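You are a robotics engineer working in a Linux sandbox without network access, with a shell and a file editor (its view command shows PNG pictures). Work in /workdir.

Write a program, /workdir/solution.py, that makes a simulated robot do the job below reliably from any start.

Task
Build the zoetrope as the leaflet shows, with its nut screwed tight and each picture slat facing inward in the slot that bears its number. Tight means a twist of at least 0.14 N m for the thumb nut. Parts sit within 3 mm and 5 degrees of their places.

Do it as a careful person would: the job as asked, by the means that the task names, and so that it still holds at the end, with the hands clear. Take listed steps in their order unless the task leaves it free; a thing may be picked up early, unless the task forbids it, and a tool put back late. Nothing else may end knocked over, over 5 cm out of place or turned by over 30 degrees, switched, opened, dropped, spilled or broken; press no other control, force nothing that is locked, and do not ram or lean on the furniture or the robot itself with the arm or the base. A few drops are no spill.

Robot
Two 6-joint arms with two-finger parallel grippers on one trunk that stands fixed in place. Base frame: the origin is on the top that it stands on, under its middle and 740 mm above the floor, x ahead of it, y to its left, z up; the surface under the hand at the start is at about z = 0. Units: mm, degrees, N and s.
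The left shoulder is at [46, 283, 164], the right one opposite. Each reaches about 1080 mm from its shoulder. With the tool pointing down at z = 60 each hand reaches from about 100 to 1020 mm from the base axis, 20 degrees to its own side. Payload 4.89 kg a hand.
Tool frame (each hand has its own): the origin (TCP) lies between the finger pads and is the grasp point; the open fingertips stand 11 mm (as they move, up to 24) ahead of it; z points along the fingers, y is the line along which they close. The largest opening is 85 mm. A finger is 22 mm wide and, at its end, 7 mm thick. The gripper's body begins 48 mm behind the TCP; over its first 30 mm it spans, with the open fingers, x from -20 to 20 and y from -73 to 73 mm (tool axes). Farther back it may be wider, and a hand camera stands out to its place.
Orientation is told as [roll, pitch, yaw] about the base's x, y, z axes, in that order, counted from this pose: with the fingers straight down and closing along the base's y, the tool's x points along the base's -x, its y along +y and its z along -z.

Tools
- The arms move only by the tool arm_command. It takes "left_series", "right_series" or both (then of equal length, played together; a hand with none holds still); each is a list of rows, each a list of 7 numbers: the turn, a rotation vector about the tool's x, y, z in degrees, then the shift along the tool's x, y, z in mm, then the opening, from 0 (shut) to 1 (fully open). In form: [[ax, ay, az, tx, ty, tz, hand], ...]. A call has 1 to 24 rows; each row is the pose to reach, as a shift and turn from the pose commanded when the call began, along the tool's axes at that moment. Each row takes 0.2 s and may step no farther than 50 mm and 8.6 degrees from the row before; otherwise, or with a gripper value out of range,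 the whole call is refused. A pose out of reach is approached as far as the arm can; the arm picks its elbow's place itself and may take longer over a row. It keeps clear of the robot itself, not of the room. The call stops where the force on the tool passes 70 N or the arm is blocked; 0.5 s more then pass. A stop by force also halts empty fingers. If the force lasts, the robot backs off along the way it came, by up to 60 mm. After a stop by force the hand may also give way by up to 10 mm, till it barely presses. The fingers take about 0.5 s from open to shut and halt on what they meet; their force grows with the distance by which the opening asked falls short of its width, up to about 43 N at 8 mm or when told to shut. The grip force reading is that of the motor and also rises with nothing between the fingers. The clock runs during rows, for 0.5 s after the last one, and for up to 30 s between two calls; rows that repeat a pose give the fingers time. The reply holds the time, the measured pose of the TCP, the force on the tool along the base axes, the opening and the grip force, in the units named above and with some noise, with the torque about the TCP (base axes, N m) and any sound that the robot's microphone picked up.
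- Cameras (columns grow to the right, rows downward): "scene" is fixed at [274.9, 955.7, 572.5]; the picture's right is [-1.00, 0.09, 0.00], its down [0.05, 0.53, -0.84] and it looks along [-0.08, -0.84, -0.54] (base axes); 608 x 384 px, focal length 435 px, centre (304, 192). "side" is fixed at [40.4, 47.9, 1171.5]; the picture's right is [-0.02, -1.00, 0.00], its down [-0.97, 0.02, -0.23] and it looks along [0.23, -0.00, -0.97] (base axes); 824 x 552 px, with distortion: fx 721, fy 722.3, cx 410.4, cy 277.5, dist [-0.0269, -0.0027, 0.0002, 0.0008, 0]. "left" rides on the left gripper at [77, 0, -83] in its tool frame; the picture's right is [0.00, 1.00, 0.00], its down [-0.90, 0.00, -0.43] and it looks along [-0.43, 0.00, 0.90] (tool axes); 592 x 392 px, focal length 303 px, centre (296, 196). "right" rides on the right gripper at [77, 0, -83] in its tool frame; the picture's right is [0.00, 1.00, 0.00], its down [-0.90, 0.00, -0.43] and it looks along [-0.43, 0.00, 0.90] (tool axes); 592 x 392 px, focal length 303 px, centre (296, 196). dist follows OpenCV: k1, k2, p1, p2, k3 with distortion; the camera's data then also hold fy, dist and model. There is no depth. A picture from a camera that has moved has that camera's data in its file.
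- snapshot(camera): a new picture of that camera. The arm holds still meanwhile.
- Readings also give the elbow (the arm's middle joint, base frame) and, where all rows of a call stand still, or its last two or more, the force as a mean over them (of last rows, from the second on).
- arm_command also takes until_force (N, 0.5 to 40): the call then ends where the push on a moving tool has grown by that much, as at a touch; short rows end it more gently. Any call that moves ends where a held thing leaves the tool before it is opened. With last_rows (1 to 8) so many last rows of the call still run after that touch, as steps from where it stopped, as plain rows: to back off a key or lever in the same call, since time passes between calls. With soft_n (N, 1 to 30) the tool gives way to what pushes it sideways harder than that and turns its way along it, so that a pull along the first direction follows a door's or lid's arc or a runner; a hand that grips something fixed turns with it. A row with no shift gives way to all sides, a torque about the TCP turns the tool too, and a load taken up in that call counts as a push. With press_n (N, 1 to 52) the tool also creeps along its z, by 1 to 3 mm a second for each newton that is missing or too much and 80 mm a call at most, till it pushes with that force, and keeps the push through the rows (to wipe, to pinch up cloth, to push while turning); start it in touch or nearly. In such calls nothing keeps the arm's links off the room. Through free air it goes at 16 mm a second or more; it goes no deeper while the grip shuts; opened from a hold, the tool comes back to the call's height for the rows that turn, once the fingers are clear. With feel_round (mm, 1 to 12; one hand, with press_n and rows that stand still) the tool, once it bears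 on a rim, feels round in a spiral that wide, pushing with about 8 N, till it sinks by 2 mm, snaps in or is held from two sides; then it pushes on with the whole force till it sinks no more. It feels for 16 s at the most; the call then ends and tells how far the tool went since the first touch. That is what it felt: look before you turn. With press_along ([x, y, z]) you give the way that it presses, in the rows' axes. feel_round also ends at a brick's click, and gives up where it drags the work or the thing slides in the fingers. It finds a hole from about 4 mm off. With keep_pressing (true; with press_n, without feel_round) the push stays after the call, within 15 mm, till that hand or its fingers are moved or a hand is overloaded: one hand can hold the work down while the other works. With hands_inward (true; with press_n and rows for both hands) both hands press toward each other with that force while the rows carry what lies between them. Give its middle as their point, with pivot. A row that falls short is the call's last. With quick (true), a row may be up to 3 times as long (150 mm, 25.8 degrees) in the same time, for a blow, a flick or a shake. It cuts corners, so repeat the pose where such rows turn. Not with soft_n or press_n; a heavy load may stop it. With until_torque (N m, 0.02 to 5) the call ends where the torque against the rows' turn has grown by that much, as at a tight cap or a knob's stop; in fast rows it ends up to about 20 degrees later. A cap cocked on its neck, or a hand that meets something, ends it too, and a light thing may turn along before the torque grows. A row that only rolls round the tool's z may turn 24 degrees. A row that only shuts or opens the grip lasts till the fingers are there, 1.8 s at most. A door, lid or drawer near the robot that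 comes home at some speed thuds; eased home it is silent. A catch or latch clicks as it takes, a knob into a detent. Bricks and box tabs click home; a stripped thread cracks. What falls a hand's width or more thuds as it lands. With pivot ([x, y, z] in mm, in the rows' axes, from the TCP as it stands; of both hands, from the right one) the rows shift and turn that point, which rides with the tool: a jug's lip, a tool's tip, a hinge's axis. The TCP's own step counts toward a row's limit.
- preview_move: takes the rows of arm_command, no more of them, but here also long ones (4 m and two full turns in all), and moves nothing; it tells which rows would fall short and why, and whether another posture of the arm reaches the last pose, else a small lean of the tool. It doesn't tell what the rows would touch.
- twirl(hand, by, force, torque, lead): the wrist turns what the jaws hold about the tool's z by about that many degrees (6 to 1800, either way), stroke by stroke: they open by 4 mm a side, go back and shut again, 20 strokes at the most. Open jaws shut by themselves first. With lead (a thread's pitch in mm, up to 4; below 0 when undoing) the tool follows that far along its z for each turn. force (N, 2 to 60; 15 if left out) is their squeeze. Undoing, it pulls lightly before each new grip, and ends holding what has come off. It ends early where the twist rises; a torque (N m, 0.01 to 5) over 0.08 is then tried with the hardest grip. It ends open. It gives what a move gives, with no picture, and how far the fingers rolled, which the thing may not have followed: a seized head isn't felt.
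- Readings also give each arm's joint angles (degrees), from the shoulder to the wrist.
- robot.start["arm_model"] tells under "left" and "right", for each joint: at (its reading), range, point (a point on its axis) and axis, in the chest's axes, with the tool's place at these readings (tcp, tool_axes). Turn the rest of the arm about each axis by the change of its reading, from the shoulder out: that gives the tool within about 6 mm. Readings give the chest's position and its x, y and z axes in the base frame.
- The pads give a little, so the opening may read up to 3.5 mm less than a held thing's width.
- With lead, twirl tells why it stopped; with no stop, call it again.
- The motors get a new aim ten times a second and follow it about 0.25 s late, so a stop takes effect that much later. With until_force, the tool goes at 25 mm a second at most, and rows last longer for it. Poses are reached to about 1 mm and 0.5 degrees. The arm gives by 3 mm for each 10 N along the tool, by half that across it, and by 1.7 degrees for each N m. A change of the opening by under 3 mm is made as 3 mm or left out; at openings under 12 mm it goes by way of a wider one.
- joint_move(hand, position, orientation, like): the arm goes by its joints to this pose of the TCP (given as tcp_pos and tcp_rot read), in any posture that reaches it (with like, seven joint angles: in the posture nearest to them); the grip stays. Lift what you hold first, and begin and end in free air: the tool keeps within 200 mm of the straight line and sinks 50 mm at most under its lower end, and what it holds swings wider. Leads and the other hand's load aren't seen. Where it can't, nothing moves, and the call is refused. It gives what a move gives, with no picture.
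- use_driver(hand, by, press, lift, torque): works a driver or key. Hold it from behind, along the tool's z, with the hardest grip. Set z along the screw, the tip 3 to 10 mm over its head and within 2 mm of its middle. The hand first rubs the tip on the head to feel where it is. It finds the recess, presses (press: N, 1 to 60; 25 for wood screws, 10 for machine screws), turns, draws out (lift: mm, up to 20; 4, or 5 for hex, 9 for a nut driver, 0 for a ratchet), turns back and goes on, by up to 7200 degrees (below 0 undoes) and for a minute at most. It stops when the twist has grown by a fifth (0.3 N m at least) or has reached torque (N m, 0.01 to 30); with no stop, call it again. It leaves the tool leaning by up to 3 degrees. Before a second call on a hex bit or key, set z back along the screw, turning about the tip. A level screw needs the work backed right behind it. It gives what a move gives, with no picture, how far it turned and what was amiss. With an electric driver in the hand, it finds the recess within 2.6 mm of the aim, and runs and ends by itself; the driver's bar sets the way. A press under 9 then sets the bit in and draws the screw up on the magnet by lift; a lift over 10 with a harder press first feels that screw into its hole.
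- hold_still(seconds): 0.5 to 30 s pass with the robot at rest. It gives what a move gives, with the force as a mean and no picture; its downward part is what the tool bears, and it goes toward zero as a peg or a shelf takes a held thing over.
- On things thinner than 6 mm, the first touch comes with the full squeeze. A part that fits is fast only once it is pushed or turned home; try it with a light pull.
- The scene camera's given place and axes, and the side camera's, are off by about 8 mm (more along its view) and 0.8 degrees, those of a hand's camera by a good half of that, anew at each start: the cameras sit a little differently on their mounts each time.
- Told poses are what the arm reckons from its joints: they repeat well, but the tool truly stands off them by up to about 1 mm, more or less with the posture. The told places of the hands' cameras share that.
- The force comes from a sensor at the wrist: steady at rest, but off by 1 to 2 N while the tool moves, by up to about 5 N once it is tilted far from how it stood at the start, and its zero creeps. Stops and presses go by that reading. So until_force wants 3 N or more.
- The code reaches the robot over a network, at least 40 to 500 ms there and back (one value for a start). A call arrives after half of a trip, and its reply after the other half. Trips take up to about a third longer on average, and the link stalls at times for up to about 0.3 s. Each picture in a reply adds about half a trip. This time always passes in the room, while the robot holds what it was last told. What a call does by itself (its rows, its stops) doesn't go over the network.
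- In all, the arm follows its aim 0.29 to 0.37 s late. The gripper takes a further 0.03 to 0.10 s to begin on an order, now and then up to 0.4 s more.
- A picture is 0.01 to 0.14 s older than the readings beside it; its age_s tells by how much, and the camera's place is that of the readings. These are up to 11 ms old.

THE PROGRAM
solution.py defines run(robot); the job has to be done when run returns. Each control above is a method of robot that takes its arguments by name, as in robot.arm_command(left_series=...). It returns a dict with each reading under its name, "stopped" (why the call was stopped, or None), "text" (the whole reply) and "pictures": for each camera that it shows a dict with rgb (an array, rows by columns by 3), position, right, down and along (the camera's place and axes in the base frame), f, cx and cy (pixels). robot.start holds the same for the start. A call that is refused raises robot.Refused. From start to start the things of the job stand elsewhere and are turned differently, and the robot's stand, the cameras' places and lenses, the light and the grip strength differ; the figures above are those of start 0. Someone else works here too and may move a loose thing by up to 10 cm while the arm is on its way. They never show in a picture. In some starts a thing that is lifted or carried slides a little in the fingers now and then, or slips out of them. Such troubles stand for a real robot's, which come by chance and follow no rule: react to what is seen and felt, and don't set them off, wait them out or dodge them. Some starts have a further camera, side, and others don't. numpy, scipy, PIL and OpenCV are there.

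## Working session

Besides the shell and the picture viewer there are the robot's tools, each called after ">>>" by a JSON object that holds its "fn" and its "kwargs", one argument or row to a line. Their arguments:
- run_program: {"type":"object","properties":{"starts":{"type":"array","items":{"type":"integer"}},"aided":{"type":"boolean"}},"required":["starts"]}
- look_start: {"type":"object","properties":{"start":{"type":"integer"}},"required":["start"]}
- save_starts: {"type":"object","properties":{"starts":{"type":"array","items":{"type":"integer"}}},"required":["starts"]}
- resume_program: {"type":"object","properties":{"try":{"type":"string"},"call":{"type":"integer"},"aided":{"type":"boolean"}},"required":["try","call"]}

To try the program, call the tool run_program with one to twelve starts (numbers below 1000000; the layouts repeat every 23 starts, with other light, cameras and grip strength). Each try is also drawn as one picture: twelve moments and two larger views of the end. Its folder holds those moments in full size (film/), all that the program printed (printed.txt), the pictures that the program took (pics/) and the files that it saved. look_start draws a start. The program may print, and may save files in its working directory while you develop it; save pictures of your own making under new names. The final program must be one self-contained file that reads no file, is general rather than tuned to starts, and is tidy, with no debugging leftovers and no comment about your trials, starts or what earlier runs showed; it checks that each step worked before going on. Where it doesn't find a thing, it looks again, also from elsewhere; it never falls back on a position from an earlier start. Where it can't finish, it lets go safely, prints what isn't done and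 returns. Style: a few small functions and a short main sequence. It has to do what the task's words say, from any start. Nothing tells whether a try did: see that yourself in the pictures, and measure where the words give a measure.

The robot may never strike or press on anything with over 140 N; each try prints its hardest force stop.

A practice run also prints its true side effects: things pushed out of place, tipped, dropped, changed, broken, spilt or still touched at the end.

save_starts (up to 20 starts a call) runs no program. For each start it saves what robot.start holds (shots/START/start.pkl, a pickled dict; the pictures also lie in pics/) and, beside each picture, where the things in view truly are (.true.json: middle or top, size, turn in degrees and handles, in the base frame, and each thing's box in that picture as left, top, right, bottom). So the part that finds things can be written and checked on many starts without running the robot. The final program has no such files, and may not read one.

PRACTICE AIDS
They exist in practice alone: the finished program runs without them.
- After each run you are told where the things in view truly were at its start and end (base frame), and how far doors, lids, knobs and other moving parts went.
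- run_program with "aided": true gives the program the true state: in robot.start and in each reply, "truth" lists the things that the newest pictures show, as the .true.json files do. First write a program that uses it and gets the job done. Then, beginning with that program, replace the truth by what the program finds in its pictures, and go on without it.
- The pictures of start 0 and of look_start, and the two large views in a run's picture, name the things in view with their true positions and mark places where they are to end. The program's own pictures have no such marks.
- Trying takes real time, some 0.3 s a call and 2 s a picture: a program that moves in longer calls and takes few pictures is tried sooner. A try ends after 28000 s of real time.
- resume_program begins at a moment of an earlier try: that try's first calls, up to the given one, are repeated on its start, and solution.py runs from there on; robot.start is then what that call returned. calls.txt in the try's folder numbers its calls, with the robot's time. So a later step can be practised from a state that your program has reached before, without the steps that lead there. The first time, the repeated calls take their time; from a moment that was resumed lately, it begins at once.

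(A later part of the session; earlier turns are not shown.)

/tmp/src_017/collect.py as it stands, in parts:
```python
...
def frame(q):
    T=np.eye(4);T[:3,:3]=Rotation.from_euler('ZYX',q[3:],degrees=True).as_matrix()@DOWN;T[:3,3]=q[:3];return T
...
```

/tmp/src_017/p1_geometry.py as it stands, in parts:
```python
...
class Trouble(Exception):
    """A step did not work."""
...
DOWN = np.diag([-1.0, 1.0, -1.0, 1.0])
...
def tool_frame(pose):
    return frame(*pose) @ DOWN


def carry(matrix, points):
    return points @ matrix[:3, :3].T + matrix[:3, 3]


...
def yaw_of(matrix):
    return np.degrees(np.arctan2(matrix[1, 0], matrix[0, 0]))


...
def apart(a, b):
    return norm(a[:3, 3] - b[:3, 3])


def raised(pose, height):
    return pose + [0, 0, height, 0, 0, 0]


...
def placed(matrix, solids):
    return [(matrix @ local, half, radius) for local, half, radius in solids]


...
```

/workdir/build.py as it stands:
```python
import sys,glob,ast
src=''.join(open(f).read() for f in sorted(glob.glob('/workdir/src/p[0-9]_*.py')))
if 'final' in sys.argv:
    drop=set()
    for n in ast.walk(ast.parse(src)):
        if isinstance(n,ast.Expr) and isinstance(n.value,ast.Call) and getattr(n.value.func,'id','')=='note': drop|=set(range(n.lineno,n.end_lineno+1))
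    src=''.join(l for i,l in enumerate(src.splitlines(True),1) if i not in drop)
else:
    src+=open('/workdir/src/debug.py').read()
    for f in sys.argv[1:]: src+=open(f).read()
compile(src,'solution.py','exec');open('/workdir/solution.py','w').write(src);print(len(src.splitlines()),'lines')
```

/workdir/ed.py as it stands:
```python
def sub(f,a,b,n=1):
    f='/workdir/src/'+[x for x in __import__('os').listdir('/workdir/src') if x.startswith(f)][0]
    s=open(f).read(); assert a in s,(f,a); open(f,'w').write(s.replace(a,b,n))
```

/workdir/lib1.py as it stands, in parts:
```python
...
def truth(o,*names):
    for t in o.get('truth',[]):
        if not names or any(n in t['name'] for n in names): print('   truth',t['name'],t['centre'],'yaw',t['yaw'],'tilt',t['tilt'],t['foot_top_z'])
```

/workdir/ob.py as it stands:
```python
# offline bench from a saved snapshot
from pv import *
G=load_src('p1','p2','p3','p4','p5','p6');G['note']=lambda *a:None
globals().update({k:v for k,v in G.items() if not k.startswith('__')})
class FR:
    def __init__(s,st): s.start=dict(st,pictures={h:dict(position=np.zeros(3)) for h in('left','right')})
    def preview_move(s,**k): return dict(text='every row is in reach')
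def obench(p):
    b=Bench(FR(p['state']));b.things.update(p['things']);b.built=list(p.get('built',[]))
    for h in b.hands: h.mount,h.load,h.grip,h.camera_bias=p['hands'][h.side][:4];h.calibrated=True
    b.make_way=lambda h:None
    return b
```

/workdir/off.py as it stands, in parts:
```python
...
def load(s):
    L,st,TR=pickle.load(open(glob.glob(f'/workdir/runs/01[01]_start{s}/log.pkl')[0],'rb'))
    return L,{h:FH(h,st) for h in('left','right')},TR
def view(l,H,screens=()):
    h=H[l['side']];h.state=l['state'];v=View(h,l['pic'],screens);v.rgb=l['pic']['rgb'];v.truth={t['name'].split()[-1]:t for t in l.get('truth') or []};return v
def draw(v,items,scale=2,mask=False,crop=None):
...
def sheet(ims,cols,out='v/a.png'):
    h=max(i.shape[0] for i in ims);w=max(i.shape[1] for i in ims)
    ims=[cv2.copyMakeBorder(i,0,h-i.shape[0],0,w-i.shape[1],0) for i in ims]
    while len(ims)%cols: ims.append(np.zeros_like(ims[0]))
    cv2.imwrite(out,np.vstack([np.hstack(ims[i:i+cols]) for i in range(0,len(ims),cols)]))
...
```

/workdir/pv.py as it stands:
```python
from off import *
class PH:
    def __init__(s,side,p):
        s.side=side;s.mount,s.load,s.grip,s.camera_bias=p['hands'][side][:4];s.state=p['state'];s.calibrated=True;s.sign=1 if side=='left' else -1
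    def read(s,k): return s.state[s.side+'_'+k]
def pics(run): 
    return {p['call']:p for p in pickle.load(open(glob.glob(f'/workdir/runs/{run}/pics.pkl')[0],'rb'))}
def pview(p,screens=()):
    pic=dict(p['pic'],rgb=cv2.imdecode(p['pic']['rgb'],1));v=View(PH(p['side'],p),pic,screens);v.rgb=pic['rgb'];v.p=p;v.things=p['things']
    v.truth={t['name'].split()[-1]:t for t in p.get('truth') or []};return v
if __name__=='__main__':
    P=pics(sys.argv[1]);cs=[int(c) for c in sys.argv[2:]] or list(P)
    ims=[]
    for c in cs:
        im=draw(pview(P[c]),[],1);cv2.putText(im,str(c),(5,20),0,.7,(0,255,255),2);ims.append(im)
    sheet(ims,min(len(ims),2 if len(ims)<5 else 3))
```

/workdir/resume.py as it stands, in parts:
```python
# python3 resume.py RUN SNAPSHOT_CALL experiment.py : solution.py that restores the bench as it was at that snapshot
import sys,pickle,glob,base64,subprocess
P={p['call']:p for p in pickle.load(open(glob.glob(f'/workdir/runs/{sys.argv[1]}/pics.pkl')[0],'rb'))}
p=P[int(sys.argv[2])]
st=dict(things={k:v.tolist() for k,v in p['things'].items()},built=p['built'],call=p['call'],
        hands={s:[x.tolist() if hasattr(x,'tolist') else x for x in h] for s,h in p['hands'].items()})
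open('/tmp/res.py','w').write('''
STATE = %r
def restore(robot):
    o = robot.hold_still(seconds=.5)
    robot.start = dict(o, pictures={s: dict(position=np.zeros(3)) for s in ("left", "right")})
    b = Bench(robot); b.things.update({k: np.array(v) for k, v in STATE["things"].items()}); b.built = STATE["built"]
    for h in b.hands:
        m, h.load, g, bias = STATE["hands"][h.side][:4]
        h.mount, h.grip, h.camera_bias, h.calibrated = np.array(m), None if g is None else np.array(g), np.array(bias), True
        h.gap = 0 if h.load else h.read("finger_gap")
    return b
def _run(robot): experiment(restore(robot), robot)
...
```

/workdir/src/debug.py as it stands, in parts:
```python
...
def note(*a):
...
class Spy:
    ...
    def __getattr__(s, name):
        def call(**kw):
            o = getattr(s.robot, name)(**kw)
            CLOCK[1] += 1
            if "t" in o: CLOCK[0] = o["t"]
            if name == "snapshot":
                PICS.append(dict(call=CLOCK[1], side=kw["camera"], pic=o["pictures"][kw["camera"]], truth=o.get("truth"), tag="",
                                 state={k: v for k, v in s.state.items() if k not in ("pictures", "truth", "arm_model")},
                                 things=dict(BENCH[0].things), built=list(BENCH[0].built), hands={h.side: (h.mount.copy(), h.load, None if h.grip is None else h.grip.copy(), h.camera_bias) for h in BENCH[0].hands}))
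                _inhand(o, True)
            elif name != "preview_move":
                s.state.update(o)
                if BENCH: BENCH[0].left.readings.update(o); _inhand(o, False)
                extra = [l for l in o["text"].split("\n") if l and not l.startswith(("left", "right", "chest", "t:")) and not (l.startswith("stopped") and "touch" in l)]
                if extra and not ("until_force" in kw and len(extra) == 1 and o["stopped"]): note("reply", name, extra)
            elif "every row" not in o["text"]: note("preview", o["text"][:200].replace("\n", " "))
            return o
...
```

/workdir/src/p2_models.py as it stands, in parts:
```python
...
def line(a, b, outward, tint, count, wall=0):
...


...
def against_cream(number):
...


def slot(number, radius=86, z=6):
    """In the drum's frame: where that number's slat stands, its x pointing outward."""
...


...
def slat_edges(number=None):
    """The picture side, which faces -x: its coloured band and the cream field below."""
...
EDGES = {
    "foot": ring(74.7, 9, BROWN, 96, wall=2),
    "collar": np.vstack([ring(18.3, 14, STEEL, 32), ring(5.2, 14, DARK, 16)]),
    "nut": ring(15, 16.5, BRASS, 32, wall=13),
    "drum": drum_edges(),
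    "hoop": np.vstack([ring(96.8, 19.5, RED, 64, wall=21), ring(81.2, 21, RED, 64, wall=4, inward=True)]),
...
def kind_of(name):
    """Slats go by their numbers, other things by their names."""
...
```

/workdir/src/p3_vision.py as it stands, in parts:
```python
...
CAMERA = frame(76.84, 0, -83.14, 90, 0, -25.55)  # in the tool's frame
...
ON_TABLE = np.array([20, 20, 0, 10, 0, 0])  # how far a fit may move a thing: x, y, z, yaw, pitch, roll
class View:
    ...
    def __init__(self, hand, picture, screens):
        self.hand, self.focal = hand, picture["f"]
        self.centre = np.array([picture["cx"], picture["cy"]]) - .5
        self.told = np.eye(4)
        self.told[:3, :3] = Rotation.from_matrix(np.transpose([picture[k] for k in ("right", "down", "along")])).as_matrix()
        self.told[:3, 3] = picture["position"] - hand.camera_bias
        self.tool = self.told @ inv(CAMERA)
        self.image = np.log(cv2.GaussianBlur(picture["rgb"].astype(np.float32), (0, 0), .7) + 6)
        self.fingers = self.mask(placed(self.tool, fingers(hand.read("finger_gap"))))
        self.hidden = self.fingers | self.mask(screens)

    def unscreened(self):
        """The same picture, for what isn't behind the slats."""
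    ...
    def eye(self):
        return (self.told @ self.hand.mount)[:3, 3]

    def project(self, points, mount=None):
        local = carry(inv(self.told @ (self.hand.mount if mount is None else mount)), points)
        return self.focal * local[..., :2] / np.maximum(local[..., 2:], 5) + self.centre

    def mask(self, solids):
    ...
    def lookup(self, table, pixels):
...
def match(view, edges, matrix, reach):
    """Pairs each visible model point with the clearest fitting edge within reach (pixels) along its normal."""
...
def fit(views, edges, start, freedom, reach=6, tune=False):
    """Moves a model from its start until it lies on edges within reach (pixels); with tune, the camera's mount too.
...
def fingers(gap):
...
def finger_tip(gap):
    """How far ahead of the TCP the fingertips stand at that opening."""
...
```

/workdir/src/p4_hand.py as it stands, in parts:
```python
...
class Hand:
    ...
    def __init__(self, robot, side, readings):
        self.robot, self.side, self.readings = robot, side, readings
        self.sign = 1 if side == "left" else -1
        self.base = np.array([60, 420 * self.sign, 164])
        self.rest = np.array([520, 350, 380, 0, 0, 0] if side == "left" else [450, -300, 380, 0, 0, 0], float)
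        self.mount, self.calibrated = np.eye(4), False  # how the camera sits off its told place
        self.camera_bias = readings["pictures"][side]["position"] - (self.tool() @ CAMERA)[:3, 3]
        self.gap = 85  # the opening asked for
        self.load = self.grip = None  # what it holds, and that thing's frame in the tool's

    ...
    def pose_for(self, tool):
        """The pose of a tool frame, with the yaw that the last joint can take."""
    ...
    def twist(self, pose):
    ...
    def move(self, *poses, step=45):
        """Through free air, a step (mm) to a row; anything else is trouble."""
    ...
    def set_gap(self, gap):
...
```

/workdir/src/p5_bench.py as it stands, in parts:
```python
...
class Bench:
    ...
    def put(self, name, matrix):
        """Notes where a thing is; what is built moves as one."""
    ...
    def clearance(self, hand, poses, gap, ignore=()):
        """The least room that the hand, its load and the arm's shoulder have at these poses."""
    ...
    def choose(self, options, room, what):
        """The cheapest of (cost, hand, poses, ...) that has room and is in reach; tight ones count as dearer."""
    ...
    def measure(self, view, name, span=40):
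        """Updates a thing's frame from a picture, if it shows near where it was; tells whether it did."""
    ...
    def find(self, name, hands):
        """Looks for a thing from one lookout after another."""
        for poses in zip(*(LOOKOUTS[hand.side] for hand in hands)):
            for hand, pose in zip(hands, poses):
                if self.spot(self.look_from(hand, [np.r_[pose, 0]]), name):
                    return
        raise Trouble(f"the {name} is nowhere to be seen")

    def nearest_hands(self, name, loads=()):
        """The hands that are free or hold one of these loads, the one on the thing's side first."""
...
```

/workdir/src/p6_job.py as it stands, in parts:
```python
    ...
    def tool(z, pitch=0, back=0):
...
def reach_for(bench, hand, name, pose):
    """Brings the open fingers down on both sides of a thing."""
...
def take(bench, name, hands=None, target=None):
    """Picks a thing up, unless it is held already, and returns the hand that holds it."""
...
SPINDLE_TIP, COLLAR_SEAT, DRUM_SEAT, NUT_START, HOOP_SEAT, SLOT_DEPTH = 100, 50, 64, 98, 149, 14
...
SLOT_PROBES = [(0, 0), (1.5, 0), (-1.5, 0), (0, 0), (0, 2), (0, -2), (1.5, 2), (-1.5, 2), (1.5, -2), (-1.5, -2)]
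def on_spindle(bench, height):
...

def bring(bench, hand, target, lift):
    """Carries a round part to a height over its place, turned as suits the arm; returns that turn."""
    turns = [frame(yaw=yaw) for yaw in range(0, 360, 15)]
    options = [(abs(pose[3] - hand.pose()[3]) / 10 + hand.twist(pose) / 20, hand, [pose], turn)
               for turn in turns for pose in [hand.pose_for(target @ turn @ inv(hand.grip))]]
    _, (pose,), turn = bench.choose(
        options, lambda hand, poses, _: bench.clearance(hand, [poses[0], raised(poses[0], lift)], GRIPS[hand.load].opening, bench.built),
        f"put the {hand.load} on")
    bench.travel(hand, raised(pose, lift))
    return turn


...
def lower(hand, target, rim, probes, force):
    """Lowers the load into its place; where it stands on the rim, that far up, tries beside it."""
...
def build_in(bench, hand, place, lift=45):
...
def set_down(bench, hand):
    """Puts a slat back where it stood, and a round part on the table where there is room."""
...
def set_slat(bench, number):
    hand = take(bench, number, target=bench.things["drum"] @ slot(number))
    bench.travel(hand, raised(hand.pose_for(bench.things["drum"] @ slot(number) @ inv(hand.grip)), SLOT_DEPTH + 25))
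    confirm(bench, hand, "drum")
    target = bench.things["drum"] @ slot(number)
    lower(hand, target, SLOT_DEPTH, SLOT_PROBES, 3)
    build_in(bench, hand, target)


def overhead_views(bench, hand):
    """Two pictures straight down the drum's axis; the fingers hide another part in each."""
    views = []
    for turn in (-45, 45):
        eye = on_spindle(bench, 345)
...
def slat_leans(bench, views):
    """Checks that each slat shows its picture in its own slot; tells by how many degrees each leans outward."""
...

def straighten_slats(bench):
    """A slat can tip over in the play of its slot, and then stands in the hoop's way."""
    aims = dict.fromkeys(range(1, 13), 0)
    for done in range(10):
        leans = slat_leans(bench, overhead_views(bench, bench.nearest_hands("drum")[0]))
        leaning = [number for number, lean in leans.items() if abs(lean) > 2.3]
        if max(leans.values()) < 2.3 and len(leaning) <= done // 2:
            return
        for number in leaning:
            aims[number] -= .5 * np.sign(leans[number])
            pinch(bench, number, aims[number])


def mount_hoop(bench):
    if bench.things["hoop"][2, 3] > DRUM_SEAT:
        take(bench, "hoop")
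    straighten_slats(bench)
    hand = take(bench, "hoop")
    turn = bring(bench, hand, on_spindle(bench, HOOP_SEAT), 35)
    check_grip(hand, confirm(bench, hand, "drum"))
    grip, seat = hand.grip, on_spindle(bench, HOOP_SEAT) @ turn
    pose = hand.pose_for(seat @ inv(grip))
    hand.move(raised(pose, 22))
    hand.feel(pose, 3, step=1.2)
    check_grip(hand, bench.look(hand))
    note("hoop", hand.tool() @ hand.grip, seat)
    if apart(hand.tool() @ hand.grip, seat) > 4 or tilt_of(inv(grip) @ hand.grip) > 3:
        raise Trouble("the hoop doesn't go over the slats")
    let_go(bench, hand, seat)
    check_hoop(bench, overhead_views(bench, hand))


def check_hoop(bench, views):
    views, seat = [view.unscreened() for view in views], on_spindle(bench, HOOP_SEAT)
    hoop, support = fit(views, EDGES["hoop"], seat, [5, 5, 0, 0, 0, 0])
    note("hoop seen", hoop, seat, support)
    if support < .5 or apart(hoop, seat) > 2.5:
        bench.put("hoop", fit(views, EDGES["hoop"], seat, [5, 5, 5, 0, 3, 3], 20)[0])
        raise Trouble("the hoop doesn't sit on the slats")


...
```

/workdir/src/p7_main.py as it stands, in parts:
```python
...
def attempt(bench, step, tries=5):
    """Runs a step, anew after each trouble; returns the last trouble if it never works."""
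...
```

```bash
cd /workdir; export OMP_NUM_THREADS=1; cp -r src /tmp/src_023; python3 - <<'E'
from ed import sub
sub('p3','''        self.told = np.eye(4)
        self.told[:3, :3] = Rotation.from_matrix(np.transpose([picture[k] for k in ("right", "down", "along")])).as_matrix()
        self.told[:3, 3] = picture["position"] - hand.camera_bias
        self.tool = self.told @ inv(CAMERA)
''','''        axes = Rotation.from_matrix(np.transpose([picture[k] for k in ("right", "down", "along")])).as_matrix()
        self.tool = hand.tool()
        self.tool[:3, :3] = axes @ CAMERA[:3, :3].T
''')
sub('p3','''(self.told @ self.hand.mount)[:3, 3]''','''(self.tool @ CAMERA @ self.hand.mount)[:3, 3]''')
sub('p3','''inv(self.told @ (self.hand.mount''','''inv(self.tool @ CAMERA @ (self.hand.mount''')
sub('p4','''# how the camera sits off its told place
        self.camera_bias = readings["pictures"][side]["position"] - (self.tool() @ CAMERA)[:3, 3]
''','''# how the camera sits off its usual place
''')
sub('debug','h.grip.copy(), h.camera_bias)','h.grip.copy(), np.zeros(3))')
s=open('/workdir/pv.py').read()
s=s.replace("    def read(s,k): return s.state[s.side+'_'+k]\n","    def read(s,k): return s.state[s.side+'_'+k]\n    def tool(s):\n        r,p,y=s.read('tcp_rot');return tool_frame([*s.read('tcp_pos'),y,p,r])\n")
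open('/workdir/pv.py','w').write(s)
E
cat off.py; cat > /tmp/b.py <<'E'
import sys,re; sys.path.insert(0,'/workdir')
from ob import *
np.set_printoptions(precision=2,suppress=True,linewidth=200)
for run in ['023_start54','023_start52','023_start56','023_start50']:
    P=pics(run)
    for l in open(f'runs/{run}/log.txt'):
        m=re.match(r'\d+ #(\d+) calibrate (\w+) drum',l)
        if not m: continue
        c=int(m[1]);cs=[k for k in P if k<=c and P[k]['side']==m[2]][-5:]
        vs=[pview(P[k]) for k in cs]
        for v in vs: v.hand=vs[0].hand
        start=P[cs[-1]]['things']['drum'].copy();start[:2,3]=vs[0].truth['drum']['centre'][:2]
        f,s=fit(vs,EDGES['drum'],start,ON_TABLE,20,tune=True)
        each=[apart(fit([v],EDGES['drum'],f,[5,5,0,0,0,0])[0],f) for v in vs]
        print(run,m[2],f[:2,3],vs[0].hand.mount[:3,3],round(s,2),np.array(each),vs[0].truth['drum']['centre'],l.split('drum')[1][:16])
E
python3 /tmp/b.py
```

```text
import pickle,glob,sys,time
def load_src(*parts):
    g={}
    exec(compile(''.join(open(f).read() for p in parts for f in sorted(glob.glob(f'/workdir/src/{p}_*.py'))),'src','exec'),g);return g
globals().update({k:v for k,v in load_src('p1','p2','p3').items() if not k.startswith('__')})
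np.set_printoptions(precision=2,suppress=True,linewidth=200)
class FH:
    def __init__(s,side,st):
        s.side=side;s.mount=np.eye(4);s.state=st;r,p,y=st[side+'_tcp_rot']
        s.camera_bias=st['pictures'][side]['position']-(tool_frame([*st[side+'_tcp_pos'],y,p,r])@CAMERA)[:3,3]
    def read(s,k): return s.state[s.side+'_'+k]
def load(s):
    L,st,TR=pickle.load(open(glob.glob(f'/workdir/runs/01[01]_start{s}/log.pkl')[0],'rb'))
    return L,{h:FH(h,st) for h in('left','right')},TR
def view(l,H,screens=()):
    h=H[l['side']];h.state=l['state'];v=View(h,l['pic'],screens);v.rgb=l['pic']['rgb'];v.truth={t['name'].split()[-1]:t for t in l.get('truth') or []};return v
def draw(v,items,scale=2,mask=False,crop=None):
    im=cv2.resize((255*(v.rgb[...,::-1]/255)**.7).astype(np.uint8),None,fx=scale,fy=scale,interpolation=cv2.INTER_CUBIC)
    if mask:
        cs,_=cv2.findContours(cv2.resize(v.hidden.astype(np.uint8),None,fx=scale,fy=scale),cv2.RETR_LIST,cv2.CHAIN_APPROX_NONE);cv2.drawContours(im,cs,-1,(0,255,0),1)
    for e,T in items:
        for a in v.project(carry(T,outline(e,carry(inv(T),v.eye())))): 
            if abs(a).max()<2000: cv2.circle(im,tuple(int(x) for x in np.round(((a+.5)*scale-.5)*16)),16,(255,255,0),-1,cv2.LINE_AA,4)
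    if crop is not None:
        c=(v.project(np.array(crop[0],float))*scale).astype(int);r=crop[1]
        im=cv2.copyMakeBorder(im,r+600,r+600,r+600,r+600,0)[max(0,c[1]+600):,max(0,c[0]+600):][:2*r,:2*r]
    return im
def sheet(ims,cols,out='v/a.png'):
    h=max(i.shape[0] for i in ims);w=max(i.shape[1] for i in ims)
    ims=[cv2.copyMakeBorder(i,0,h-i.shape[0],0,w-i.shape[1],0) for i in ims]
    while len(ims)%cols: ims.append(np.zeros_like(ims[0]))
    cv2.imwrite(out,np.vstack([np.hstack(ims[i:i+cols]) for i in range(0,len(ims),cols)]))
def par(T): return np.r_[T[:3,3],Rotation.from_matrix(T[:3,:3]).as_euler('ZYX',degrees=True)]
023_start54 left [353.81 138.42] [1.22 0.45 4.36] 0.97 [0.37 0.2  0.17 0.27 0.43] [353.0, 139.0, 77.0]  <[353.7 138.5 6
023_start54 right [353.08 138.98] [ -0.7   -1.56 -10.45] 0.94 [0.05 0.05 0.11 0.39 0.38] [353.0, 139.0, 77.0]  <[351.5 138.6 6
023_start52 left [295.13  65.93] [-1.28  0.6  -3.83] 0.89 [0.11 0.02 0.08 0.41 0.35] [296.0, 65.0, 77.0]  <[295.0 65.8 64
023_start52 right [296.55  65.06] [-0.91 -5.74  2.93] 0.98 [0.09 0.12 0.08 0.36 0.38] [296.0, 65.0, 77.0]  <[296.3 65.2 64
023_start56 left [337.31 118.54] [-1.07 -1.56  0.28] 0.98 [0.03 0.02 0.01 0.01 0.01] [337.0, 119.0, 77.0]  <[337.3 117.9 6
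023_start56 right [337.42 119.34] [ 2.17 -1.22  8.2 ] 0.99 [0.08 0.07 0.05 0.05 0.04] [337.0, 119.0, 77.0]  <[337.9 119.4 6
023_start50 left [341.33 131.59] [-0.19  5.37  7.55] 1.0 [0.07 0.07 0.05 0.03 0.06] [341.0, 132.0, 77.0]  <[341.3 131.8 6
023_start50 right [340.88 131.38] [ 0.3  -1.26  5.82] 0.99 [0.16 0.07 0.06 0.25 0.26] [341.0, 132.0, 77.0]  <[340.8 131.5 6
```

```bash
cd /workdir; export OMP_NUM_THREADS=1; python3 - <<'E'
from ed import sub
import re
f='/workdir/src/p6_job.py';s=open(f).read()
i=s.index('def check_hoop');s=s[:i]+'''def see_hoop(bench, views):
    """Checks that the hoop sits on the slats; tells how far it lies off their middle."""
    views, seat = [view.unscreened() for view in views], on_spindle(bench, HOOP_SEAT)
    hoop, support = fit(views, EDGES["hoop"], seat, [5, 5, 5, 0, 0, 0], 14)
    note("hoop seen", hoop, seat, support)
    if support < .4 or hoop[2, 3] > HOOP_SEAT + 3.5 or apart(hoop, seat) > 7:
        bench.put("hoop", fit(views, EDGES["hoop"], seat, [5, 5, 5, 0, 3, 3], 20)[0])
        raise Trouble("the hoop doesn't sit on the slats")
    return (hoop - seat)[:2, 3]


def squeeze(bench, number):
    """One finger reaches under the hoop and pushes a slat upright, while the other keeps the hoop in its place."""
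    def pose(hand, turn, gap, slack=.5):
        hoop_edge = bench.things[number] @ frame(11 + slack, 0, 99, pitch=-20)
        return hand.pose_for(hoop_edge @ frame(-gap / 2, 0, finger_tip(gap) - 14, turn) @ DOWN)

    options = [(40 * rank + hand.twist(start) / 15, hand, [start], turn) for rank, hand in enumerate(bench.nearest_hands("drum"))
               for turn in (90, -90) for start in [pose(hand, turn, 42, 6)]]
    hand, (start,), turn = bench.choose(
        options, lambda hand, poses, _: bench.clearance(hand, [poses[0], raised(poses[0], 30)], 42), f"reach slat {number}")
    hand.gap = 42
    reach_for(bench, hand, number, start)
    for hand.gap in np.linspace(34, 18.3, 6):
        hand.move(pose(hand, turn, hand.gap))
        note("squeeze", number, hand.gap, hand.read("finger_gap"), hand.pose() - pose(hand, turn, hand.gap), hand.read("ft_force"))
    hand.set_gap(40)
    hand.move(raised(hand.pose(), 50))


def true_up(bench):
    """Under the hoop a slat can only lean inward; the hoop itself may lie a little off the middle."""
    for limit in (1.5, 1.5, 2, 2, 2.5, 2.5, 3):
        views = overhead_views(bench, bench.nearest_hands("drum")[0])
        leaning = [number for number, lean in slat_leans(bench, views).items() if lean < -limit]
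        shift = see_hoop(bench, views)
        if not leaning and norm(shift) < limit:
            return
        for number in leaning or [max(range(1, 13), key=lambda number: bench.things[number][:2, 0] @ shift)]:
            squeeze(bench, number)
    raise Trouble("the slats don't stay upright")
'''
open(f,'w').write(s)
sub('p6','''    for hand.gap in np.linspace(34, 18.3, 6):
        hand.move(pose(hand, turn, hand.gap))
''','''    for gap in np.linspace(34, 18.3, 6):
        hand.gap = gap
        hand.move(pose(hand, turn, gap))
''')
sub('p6','    check_hoop(bench, overhead_views(bench, hand))','    see_hoop(bench, overhead_views(bench, hand))')
sub('p6','''def bring(bench, hand, target, lift):
    """Carries a round part to a height over its place, turned as suits the arm; returns that turn."""
    turns = [frame(yaw=yaw) for yaw in range(0, 360, 15)]
    options = [(abs(pose[3] - hand.pose()[3]) / 10 + hand.twist(pose) / 20, hand, [pose], turn)
               for turn in turns for pose in [hand.pose_for(target @ turn @ inv(hand.grip))]]
''','''def bring(bench, hand, target, lift, shun=()):
    """Carries a round part to a height over its place, turned as suits the arm and with the fingers away from some slats.

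    Returns that turn.
    """
    turns = [frame(yaw=yaw) for yaw in range(0, 360, 15)]
    options = [(abs(pose[3] - hand.pose()[3]) / 10 + hand.twist(pose) / 20, hand, [pose], turn)
               for turn in turns for pose in [hand.pose_for(target @ turn @ inv(hand.grip))]
               if all(norm(pose[:2] - bench.things[number][:2, 3]) > 36 for number in shun)]
''')
sub('p6','''    """A slat can tip over in the play of its slot, and then stands in the hoop's way."""''',
'''    """A slat can tip in the play of its slot, and then stands in the hoop's way. Returns those that still lean."""''')
sub('p6','''        if max(leans.values()) < 2.3 and len(leaning) <= done // 2:
            return
''','''        if max(leans.values()) < 2.3 and len(leaning) <= done // 2 or done == 9:
            return leaning
''')
sub('p6','''    straighten_slats(bench)
    hand = take(bench, "hoop")
    turn = bring(bench, hand, on_spindle(bench, HOOP_SEAT), 35)
''','''    leaning = straighten_slats(bench)
    hand = take(bench, "hoop")
    turn = bring(bench, hand, on_spindle(bench, HOOP_SEAT), 35, leaning)
''')
sub('p6','''    lower(hand, target, SLOT_DEPTH, SLOT_PROBES, 3)
    build_in(bench, hand, target)
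''','''    try:
        lower(hand, target, SLOT_DEPTH, SLOT_PROBES, 3)
    except Trouble:
        if hand.load:  # it may have turned in the fingers, and is best taken anew
            set_down(bench, hand)
        raise
    build_in(bench, hand, target)
''')
sub('p5','''        """Looks for a thing from one lookout after another."""
''','''        """Looks for a thing from one lookout after another."""
        if kind_of(name) == "slat":
            raise Trouble(f"slat {name} is not in its rack")
''')
E
for s in 49 51 53; do echo == $s; sed -n '/STEP the hoop/,$p' runs/023_start$s/log.txt | grep -E "STEP|leans|hoop seen|TROUBLE" | tail -8 | cut -c1-150; done; cat lean.py
```

```text
== 49
899 #519 hoop seen <[320.2 107.1 149.0 0.00 0.00 0.00]> <[322.1 111.7 149.0 0.00 0.00 0.00]> 0.63
899 #521 TROUBLE the hoop doesn't sit on the slats None [0 0]
906 #527 leans [-0.20 0.20 0.15 0.49 1.33 0.69 0.27 0.17 -1.28 -2.29 -2.51 -1.80]
906 #527 hoop seen <[320.4 107.2 149.0 0.00 0.00 0.00]> <[322.1 111.7 149.0 0.00 0.00 0.00]> 0.62
906 #529 TROUBLE the hoop doesn't sit on the slats None [0 0]
913 #535 leans [-0.27 0.43 0.57 0.68 1.27 0.60 0.07 -0.04 -1.52 -2.45 -2.42 -1.82]
913 #535 hoop seen <[320.4 107.1 149.0 0.00 0.00 0.00]> <[321.7 111.7 149.0 0.00 0.00 0.00]> 0.67
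913 #537 TROUBLE the hoop doesn't sit on the slats None [0 0]
== 51
1651 #979 hoop seen <[331.1 73.6 149.0 0.00 0.00 0.00]> <[331.5 78.1 149.0 0.00 0.00 0.00]> 0.72
1651 #981 TROUBLE the hoop doesn't sit on the slats None [0 0]
1659 #987 leans [-0.09 -0.17 0.27 0.49 0.12 0.64 0.54 -0.56 -1.51 -2.07 -2.21 -1.33]
1659 #987 hoop seen <[331.0 73.7 149.0 0.00 0.00 0.00]> <[331.5 78.1 149.0 0.00 0.00 0.00]> 0.76
1659 #989 TROUBLE the hoop doesn't sit on the slats None [0 0]
1667 #995 leans [0.06 0.02 0.46 0.64 0.12 0.66 0.49 -0.62 -1.57 -2.03 -2.14 -1.20]
1667 #995 hoop seen <[331.1 73.9 149.0 0.00 0.00 0.00]> <[331.4 78.2 149.0 0.00 0.00 0.00]> 0.84
1667 #997 TROUBLE the hoop doesn't sit on the slats None [0 0]
== 53
1094 #673 hoop seen <[340.6 127.8 149.0 0.00 0.00 0.00]> <[336.1 129.2 149.0 0.00 0.00 0.00]> 0.72
1094 #675 TROUBLE the hoop doesn't sit on the slats None [0 0]
1101 #681 leans [0.18 0.70 -0.40 -0.32 -0.37 -1.97 -2.55 -2.32 -1.74 -2.91 0.15 1.17]
1101 #681 hoop seen <[340.9 127.9 149.0 0.00 0.00 0.00]> <[336.2 129.3 149.0 0.00 0.00 0.00]> 0.73
1101 #683 TROUBLE the hoop doesn't sit on the slats None [0 0]
1108 #689 leans [0.21 0.60 3.47 3.20 -0.33 -1.82 -2.33 -2.16 -1.60 -2.82 0.15 1.15]
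1108 #689 hoop seen <[340.6 127.9 149.0 0.00 0.00 0.00]> <[336.2 129.3 149.0 0.00 0.00 0.00]> 0.76
1108 #691 TROUBLE the hoop doesn't sit on the slats None [0 0]
import sys; sys.path.insert(0,'/workdir')
from pv import *
P=pics(sys.argv[1]);last=None
lo=int(sys.argv[2]) if len(sys.argv)>2 else 0; hi=int(sys.argv[3]) if len(sys.argv)>3 else 9999
for c,p in P.items():
    if 'nut' not in p['built'] or not lo<=c<=hi: continue
    D=p['things']['drum'];row=[]
    for n in (10,11,12,1,2,3,4,5,6,7,8,9):
        m=carry(D@slot(n),np.array([0,0,47.5]));ts=[t for t in p['truth'] if 'slat' in t['name'] and norm(t['centre']-m)<9]
        row.append(('%+d'%(ts[0]['tilt']*np.sign(carry(inv(D@slot(n)),np.array(ts[0]['centre'],float))[0]))).replace('+0',' 0') if ts else ' .')
    if row!=last and sum(r!=' .' for r in row)>=len(p['built'])-5: print(c,' '.join(row),p['hands'][p['side']][1]);last=row
```

```bash
cd /workdir; export OMP_NUM_THREADS=1; for s in 49 51 53; do echo == $s; sed -n '/STEP the hoop/,$p' runs/023_start$s/log.txt | grep -E -B2 -A3 "STEP standing" | cut -c1-150; done
sed -i 's/h.mount, h.grip, h.camera_bias, h.calibrated = np.array(m), None if g is None else np.array(g), np.array(bias), True/h.mount, h.grip, h.calibrated = np.array(m), None if g is None else np.array(g), True/' resume.py
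cat > /tmp/exp.py <<'E'
def experiment(bench, robot):
    print(attempt(bench, true_up))
    attempt(bench, clear_hands)
E
```

```text
== 49
848 #481 chose get a view right [318.4 145.2 237.2 96.3 25.0 -0.00] cost 0 room 55.7
851 #483 hoop seen <[322.0 110.1 149.0 0.00 0.00 0.00]> <[322.2 110.9 149.0 0.00 0.00 0.00]> 0.85
851 #483 STEP standing the slats upright
856 #485 chose get a view left [330.3 77.3 237.2 -76.4 25.0 -0.00] cost 0 room 58.8
860 #488 chose get a view left [355.7 119.0 237.2 13.6 25.0 0.00] cost 0 room 58.8
863 #490 measure drum left <[321.8 111.7 64.0 1.80 0.00 0.00]> support 0.99 moved 0.88
== 51
1598 #942 reply arm_command [head pan, tilt: [8.5, 63.8]]
1598 #943 hoop seen <[330.6 76.8 149.0 0.00 0.00 0.00]> <[331.2 77.5 149.0 0.00 0.00 0.00]> 0.84
1598 #943 STEP standing the slats upright
1603 #944 reply arm_command [head pan, tilt: [8.5, 63.8]]
1603 #945 chose get a view left [337.3 43.5 237.2 -79.7 25.0 0.00] cost 0 room 58.8
1607 #946 reply arm_command [head pan, tilt: [8.5, 63.8]]
== 53
1002 #614 chose get a view right [331.9 162.9 237.2 96.4 25.0 0.00] cost 0 room 55.8
1006 #616 hoop seen <[336.2 128.6 149.0 0.00 0.00 0.00]> <[335.8 128.6 149.0 0.00 0.00 0.00]> 0.70
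1006 #616 STEP standing the slats upright
1010 #618 chose get a view left [345.8 95.6 237.2 -73.1 25.0 0.00] cost 0 room 58.8
1014 #621 chose get a view left [368.8 138.7 237.2 16.9 25.0 0.00] cost 0 room 58.8
1017 #623 measure drum left <[336.3 129.5 64.0 -0.08 0.00 0.00]> support 1.00 moved 1.02
```

```bash
cd /workdir; export OMP_NUM_THREADS=1; python3 resume.py 023_start49 483 /tmp/exp.py
```

```text
1249 lines
```

>>> {"fn": "resume_program", "kwargs": {
  "try": "023_start49",
  "call": 483,
  "aided": true
}}

```text
start 49: the program ran to its end; ended at 921 s after 46 calls; force stops 0; side effects: none; picture: runs/025_start49/film.png
truly, at the start (base frame, mm): zoetrope foot middle [322.0, 113.0, 50.0], turned -85.0 degrees; steel collar middle [191.0, 178.0, 7.0], turned -70.0 degrees; slotted drum middle [275.0, 469.0, 13.0], turned -88.0 degrees; picture slat middle [315.0, -46.0, 53.0], turned -90.0 degrees; picture slat middle [220.0, 266.0, 53.0], turned -90.0 degrees; picture slat middle [410.0, 266.0, 53.0], turned -90.0 degrees; picture slat middle [220.0, -46.0, 53.0], turned -90.0 degrees; picture slat middle [315.0, 266.0, 53.0], turned -90.0 degrees; picture slat middle [410.0, -46.0, 53.0], turned -90.0 degrees; picture slat middle [220.0, 330.0, 53.0], turned -90.0 degrees; picture slat middle [315.0, -110.0, 53.0], turned -90.0 degrees; picture slat middle [410.0, -110.0, 53.0], turned -90.0 degrees; picture slat middle [315.0, 330.0, 53.0], turned -90.0 degrees; picture slat middle [220.0, -110.0, 53.0], turned -90.0 degrees; picture slat middle [410.0, 330.0, 53.0], turned -90.0 degrees; red hoop middle [203.0, -257.0, 10.0], turned -89.0 degrees
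truly, at the end (base frame, mm): zoetrope foot middle [322.0, 112.0, 50.0], turned -85.0 degrees; steel collar middle [321.0, 111.0, 57.0], turned -70.0 degrees; slotted drum middle [322.0, 112.0, 77.0], turned -88.0 degrees; picture slat middle [408.0, 114.0, 118.0], turned -88.0 degrees; picture slat middle [398.0, 71.0, 118.0], turned -118.0 degrees; picture slat middle [367.0, 39.0, 118.0], turned -148.0 degrees; picture slat middle [325.0, 26.0, 118.0], turned -179.0 degrees; picture slat middle [281.0, 36.0, 118.0], turned 152.0 degrees; picture slat middle [249.0, 66.0, 118.0], turned 122.0 degrees; picture slat middle [236.0, 109.0, 118.0], turned 92.0 degrees; picture slat middle [246.0, 152.0, 118.0], turned 62.0 degrees; picture slat middle [277.0, 185.0, 118.0], turned 32.0 degrees; picture slat middle [319.0, 197.0, 118.0], turned 2.0 degrees; picture slat middle [363.0, 187.0, 118.0], turned -28.0 degrees; picture slat middle [395.0, 157.0, 118.0], turned -58.0 degrees; red hoop middle [322.0, 112.0, 159.0], turned -90.0 degrees
None
```

```bash
cd /workdir; grep -vE "chose get|slat [0-9]+ 0|reply" runs/024_start49/log.txt | cut -c1-170 | head -60
```

```text
grep: runs/024_start49/log.txt: No such file or directory
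```

```bash
cd /workdir; ls runs | tail -3; grep -vE "chose get|slat [0-9]+ 0|reply" runs/025_start49/log.txt | cut -c1-170 | head -60
```

```text
023_start56
023_start57
025_start49
865 #8 measure drum left <[322.0 111.3 64.0 1.77 0.00 0.00]> support 0.97 moved 0.48
865 #8 leans [0.47 0.12 0.06 0.21 -2.73 0.51 -0.08 0.08 -0.49 -0.49 -0.21 -0.19]
865 #8 hoop seen <[321.7 110.3 148.4 0.00 0.00 0.00]> <[322.0 111.3 149.0 0.00 0.00 0.00]> 0.77
865 #9 chose reach slat 5 left [283.9 40.4 169.4 -28.2 0.00 -20.0] cost 20.1 room 5.38
872 #12 feel left [0.19 0.02 -0.09 0.33 -0.40 -0.10] [0.90 -0.50 -0.50] None
873 #13 squeeze 5 34.0 34.0 [0.83 -0.07 -0.26 -0.27 0.40 -0.30] [0.70 -0.60 -0.70]
875 #14 squeeze 5 30.9 30.8 [-0.72 0.35 0.66 0.13 -0.10 0.00] [1.20 0.30 -1.10]
876 #15 squeeze 5 27.7 28.1 [0.25 -0.41 0.02 0.13 -0.10 0.10] [0.90 0.30 -1.10]
877 #16 squeeze 5 24.6 24.8 [0.22 0.44 -0.77 0.13 -0.10 0.00] [0.70 0.20 -0.80]
879 #17 squeeze 5 21.4 20.7 [-0.20 -0.10 0.27 -0.37 -0.10 0.00] [1.10 0.40 -0.70]
880 #18 squeeze 5 18.3 17.9 [0.08 -0.53 -0.14 0.13 0.30 0.30] [0.80 0.40 -0.80]
890 #26 measure drum left <[321.7 111.6 64.0 1.77 0.00 0.00]> support 0.99 moved 0.39
890 #26 leans [0.44 -9.77 -0.15 -0.60 0.83 0.61 0.44 0.24 0.36 -0.36 0.21 -0.77]
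890 #26 hoop seen <[322.4 111.5 148.6 0.00 0.00 0.00]> <[321.7 111.6 149.0 0.00 0.00 0.00]> 0.73
890 #27 chose reach slat 2 left [392.6 73.5 169.4 -118.2 0.00 20.0] cost 27.0 room 4.92
900 #31 feel left [0.37 -0.58 0.31 -0.27 0.20 0.20] [2.40 -0.50 -0.50] None
901 #32 squeeze 2 34.0 34.0 [-0.04 0.56 -0.66 -0.27 0.10 -0.50] [2.20 -0.60 -0.90]
903 #33 squeeze 2 30.9 31.3 [-0.46 -0.09 0.36 0.13 0.20 0.30] [2.10 -0.30 -1.20]
904 #34 squeeze 2 27.7 28.1 [-0.20 -0.02 -0.68 0.13 -0.30 0.00] [2.00 -0.40 -1.30]
905 #35 squeeze 2 24.6 25.3 [0.75 0.35 0.33 0.13 -0.30 0.00] [2.10 -0.70 -0.90]
907 #36 squeeze 2 21.4 21.2 [-0.21 0.23 -0.23 -0.27 0.40 0.00] [2.00 -0.30 -1.40]
908 #37 squeeze 2 18.3 17.9 [-0.18 -1.09 0.46 0.33 0.00 -0.30] [2.00 -0.40 -0.90]
917 #45 measure drum left <[321.9 111.4 64.0 1.80 0.00 0.00]> support 0.98 moved 0.29
917 #45 leans [0.40 1.05 -0.12 -0.39 0.36 0.47 0.24 0.07 0.20 -0.77 0.08 -0.36]
917 #45 hoop seen <[321.7 111.8 148.2 0.00 0.00 0.00]> <[321.9 111.4 149.0 0.00 0.00 0.00]> 0.71
921 #46 END cpu 1.33
```

```bash
cd /workdir; export OMP_NUM_THREADS=1; cat > tl.py <<'E'
# collect overhead pairs with the true leans
import re
from ob import *
def pairs(runs):
    out=[]
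    for r in runs:
        P=pics(r);cs=sorted(P)
        for l in open(f'runs/{r}/log.txt'):
            m=re.match(r'\d+ #(\d+) leans',l)
            if not m: continue
            c=int(m[1]);ks=[k for k in cs if k<=c][-2:]
            p=P[ks[1]];D=p['things']['drum'];tr={}
            for n in range(1,13):
                mid=carry(D@slot(n),np.array([0,0,47.5]));ts=[t for k in ks for t in P[k]['truth'] if 'slat' in t['name'] and norm(t['centre']-mid)<9]
                if ts: tr[n]=ts[0]['tilt']*np.sign(carry(inv(D@slot(n)),np.array(ts[0]['centre'],float))[0])
            out.append((r,c,[P[k] for k in ks],tr))
    return out
if __name__=='__main__':
    S=pairs([os.path.basename(r) for r in sorted(glob.glob('runs/023*'))+['runs/025_start49'] if '54' not in r]) if (os:=__import__('os')) else 0
    pickle.dump(S,open('/tmp/pairs.pkl','wb'));print(len(S))
E
python3 tl.py; cat > /tmp/b.py <<'E'
import sys; sys.path.insert(0,'/workdir')
from ob import *
S=pickle.load(open('/tmp/pairs.pkl','rb'));E=[];bad=[];SU=[]
for r,c,ps,tr in S:
    b=obench(ps[1]);vs=[pview(p) for p in ps]
    for v in vs: v.hand=vs[0].hand
    sup={}
    G['note']=lambda *a: sup.__setitem__(a[1],a[2]) if a[0]=='slat' else None
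    try: L=slat_leans(b,vs)
    except Trouble as e: print(r,c,e);continue
    for n,t in tr.items():
        E.append(abs(L[n])-abs(t) if abs(t)<2 else L[n]-t);SU.append(sup[n])
        if abs(E[-1])>1.3: bad.append((r,c,n));print(r,c,n,round(L[n],2),t,round(sup[n],2))
print(len(E),np.percentile(np.abs(E),[50,90,99]),np.percentile(SU,[0,1,10,50]));pickle.dump(bad,open('/tmp/bad.pkl','wb'))
E
python3 /tmp/b.py
```

```text
118
023_start32 402 2 7.76 5.0 0.63
023_start32 402 4 9.1 5.0 0.6
023_start32 402 6 12.07 5.0 0.53
023_start32 402 7 -3.55 -5.0 0.5
023_start32 402 9 8.77 5.0 0.6
023_start32 492 4 9.15 5.0 0.59
023_start32 492 6 -3.64 -5.0 0.5
023_start32 492 7 12.05 5.0 0.51
023_start32 547 4 0.66 -5.0 0.5
023_start32 547 9 3.48 -0.0 0.59
023_start32 581 9 8.65 5.0 0.62
023_start32 601 4 4.28 0.0 0.6
023_start32 601 5 3.91 -0.0 0.5
023_start32 621 9 -3.66 -5.0 0.55
023_start32 648 8 -3.62 -5.0 0.48
023_start32 648 12 2.66 0.0 0.56
023_start32 675 3 1.78 -2.0 0.61
023_start32 675 7 6.58 0.0 0.41
023_start32 695 8 4.83 1.0 0.45
023_start32 715 3 -3.66 -5.0 0.58
023_start32 715 4 -3.64 -5.0 0.58
023_start32 763 11 1.85 0.0 0.68
023_start46 403 4 9.02 5.0 0.59
023_start46 465 7 -3.65 -5.0 0.48
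023_start46 567 5 3.3 0.0 0.52
023_start46 651 5 3.48 0.0 0.5
023_start47 405 4 3.58 -0.0 0.55
023_start47 405 7 11.7 5.0 0.57
023_start48 503 2 3.38 0.0 0.59
023_start48 503 11 -3.65 -5.0 0.7
023_start49 390 1 -3.68 -5.0 0.7
023_start49 390 6 -3.66 -5.0 0.49
023_start50 412 2 3.52 5.0 0.73
023_start50 412 4 8.81 5.0 0.55
023_start50 412 7 -3.46 -5.0 0.49
023_start50 481 4 -3.66 -5.0 0.5
023_start50 522 2 3.31 5.0 0.7
023_start50 609 2 3.37 1.0 0.52
023_start50 609 3 3.63 0.0 0.52
023_start51 403 6 -3.68 -5.0 0.42
023_start51 472 2 8.67 5.0 0.58
023_start51 513 10 -3.62 -5.0 0.69
023_start51 546 9 -3.47 -5.0 0.57
023_start51 594 9 -3.5 -5.0 0.59
023_start51 662 2 4.36 -0.0 0.54
023_start51 662 6 -3.61 -5.0 0.41
023_start51 662 9 -3.56 -5.0 0.59
023_start51 717 2 8.64 5.0 0.6
023_start51 717 6 -3.67 -5.0 0.4
023_start51 751 6 -3.61 -5.0 0.42
023_start51 751 9 -3.62 -5.0 0.55
023_start51 779 4 3.66 5.0 0.58
023_start51 779 9 -3.46 -5.0 0.59
023_start51 827 9 -3.62 -5.0 0.59
023_start51 888 8 -3.54 -5.0 0.5
023_start52 439 6 -3.28 -5.0 0.54
023_start52 487 2 -3.55 -5.0 0.64
023_start52 535 2 -3.56 -5.0 0.64
023_start52 562 3 -3.53 -5.0 0.67
023_start53 413 2 4.83 -0.0 0.63
023_start53 482 7 11.43 5.0 0.55
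023_start53 689 3 3.61 -0.0 0.55
023_start53 689 4 3.17 -0.0 0.52
023_start56 410 8 11.04 5.0 0.42
023_start56 472 6 -3.56 -5.0 0.38
023_start56 527 6 -3.6 -5.0 0.4
023_start56 568 7 -3.57 -5.0 0.4
023_start56 568 8 -3.61 -5.0 0.55
023_start56 643 8 -3.62 -5.0 0.56
023_start56 671 8 -3.56 -5.0 0.57
023_start56 725 8 -3.61 -5.0 0.58
023_start56 752 8 -3.5 -5.0 0.56
023_start57 394 2 3.41 0.0 0.7
023_start57 511 2 7.99 5.0 0.65
023_start57 579 3 -3.63 -5.0 0.57
023_start57 655 2 7.93 5.0 0.7
023_start57 710 3 9.61 5.0 0.5
023_start57 786 2 5.22 2.0 0.74
023_start57 875 2 2.8 1.0 0.53
023_start57 888 2 2.53 1.0 0.56
025_start49 26 2 -9.79 0.0 0.52
1416 [0.38 1.1  4.  ] [0.3  0.38 0.44 0.6 ]
```

```bash
cd /workdir; export OMP_NUM_THREADS=1; cat > /tmp/b.py <<'E'
import sys; sys.path.insert(0,'/workdir')
from ob import *
S={(r,c):(ps,tr) for r,c,ps,tr in pickle.load(open('/tmp/pairs.pkl','rb'))};ims=[]
for r,c,n in [('025_start49',26,2),('023_start32',547,4),('023_start32',601,5),('023_start53',413,2)]:
    ps,tr=S[r,c]
    for p in ps:
        v=pview(p);T=p['things']['drum']@slot(n)@frame(pitch=tr[n]*.85);e=slat_edges(n)
        ims.append(draw(v,[(e[e[:,2]<82][::2],T)],4,crop=(carry(T,np.array([0,0,60.])),150)))
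sheet(ims,4)
E
python3 /tmp/b.py
```

```text
(no output)
```

View /workdir/v/a.png

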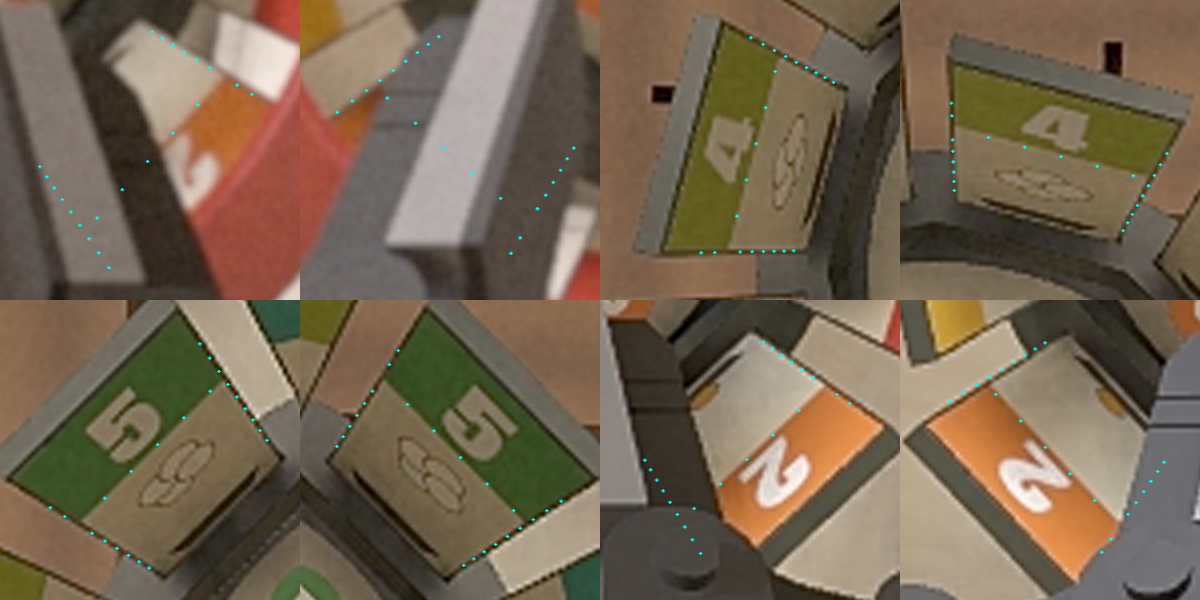

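```bash
cd /workdir; export OMP_NUM_THREADS=1; cat > /tmp/b.py <<'E'
import sys; sys.path.insert(0,'/workdir')
from ob import *
S=pickle.load(open('/tmp/pairs.pkl','rb'))
ps=S[0][2];v=pview(ps[0]);D=ps[0]['things']['drum']
for gap in (0,20,40,85):
    m=v.mask(placed(v.tool,fingers(gap)))
    a=np.radians(np.arange(0,360,10));Y=frame(*D[:2,3],0,yaw_of(v.tool))
    print(gap,''.join('#' if h else '.' for h in v.lookup(m,v.project(carry(Y,np.c_[84*np.cos(a),84*np.sin(a),135.7+0*a])))))
E=[];SU=[];T=[]
for r,c,ps,tr in S:
    b=obench(ps[1]);vs=[pview(p) for p in ps]
    for v in vs: v.hand=vs[0].hand
    b.measure(vs[0],'drum',9)
    for n,t in tr.items():
        slat=b.things[n];e=line((-2,-17.5,65.7),(-2,17.5,65.7),(0,0,-1),against_cream(n),20)
        f,s=max((fit(vs,e,slat@frame(pitch=l),[0,0,0,0,5,0],4) for l in (-4,-2,0,2,4)),key=lambda x:x[1])
        L=np.degrees((inv(slat)@f)[0,2])
        E.append(abs(L)-abs(t) if abs(t)<2 else L-t*.85);SU.append(s);T.append((t,L))
        if abs(E[-1])>1.3 or s<.6: print(r,c,n,round(L,2),t,round(s,2))
print(len(E),np.percentile(np.abs(E),[50,90,99]),np.percentile(SU,[0,1,10,50]))
T=np.array(T)
for t in range(-5,6):
    if (T[:,0]==t).any(): print(t,(T[:,0]==t).sum(),np.percentile(T[T[:,0]==t,1],[0,5,50,95,100]))
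E
python3 /tmp/b.py | tail -50
```

```text
0 ..............#########.............
20 ..............###..####.............
40 .............###.....###............
85 ....................................
023_start32 763 11 -4.0 0.0 0.0
023_start46 624 11 -4.0 -0.0 0.0
023_start48 503 11 4.83 -5.0 1.0
023_start48 523 11 4.71 -5.0 1.0
023_start48 556 11 4.85 -5.0 1.0
023_start49 390 1 5.11 -5.0 0.97
023_start52 487 2 4.79 -5.0 0.92
023_start52 535 2 4.48 -5.0 0.92
023_start52 621 6 0.33 0.0 0.55
023_start53 413 3 3.81 -5.0 0.96
023_start53 482 3 4.08 -5.0 1.0
023_start53 523 3 3.94 -5.0 1.0
023_start56 410 1 4.77 -5.0 0.96
023_start57 470 2 4.76 -5.0 0.94
023_start57 538 1 4.73 -5.0 1.0
023_start57 538 2 4.58 -5.0 1.0
023_start57 710 2 4.54 -5.0 1.0
025_start49 26 2 0.7 0.0 0.25
025_start49 45 2 1.02 0.0 0.25
1416 [0.25 0.58 4.  ] [0.   0.73 0.89 1.  ]
-5 155 [-4.44 -4.22 -3.89  4.62  5.11]
-4 2 [-2.87 -2.87 -2.83 -2.8  -2.79]
-3 29 [-2.81 -2.75 -2.36 -2.17 -2.16]
-2 81 [-2.13 -2.   -1.66 -1.23 -1.15]
-1 68 [-1.72 -1.51 -0.88 -0.03  0.9 ]
0 798 [-4.   -0.33  0.16  0.61  1.02]
1 73 [-0.78 -0.26  1.22  1.81  1.97]
2 55 [1.56 1.59 1.96 2.33 2.45]
3 1 [2.93 2.93 2.93 2.93 2.93]
5 154 [3.31 3.9  4.22 4.57 4.85]
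```

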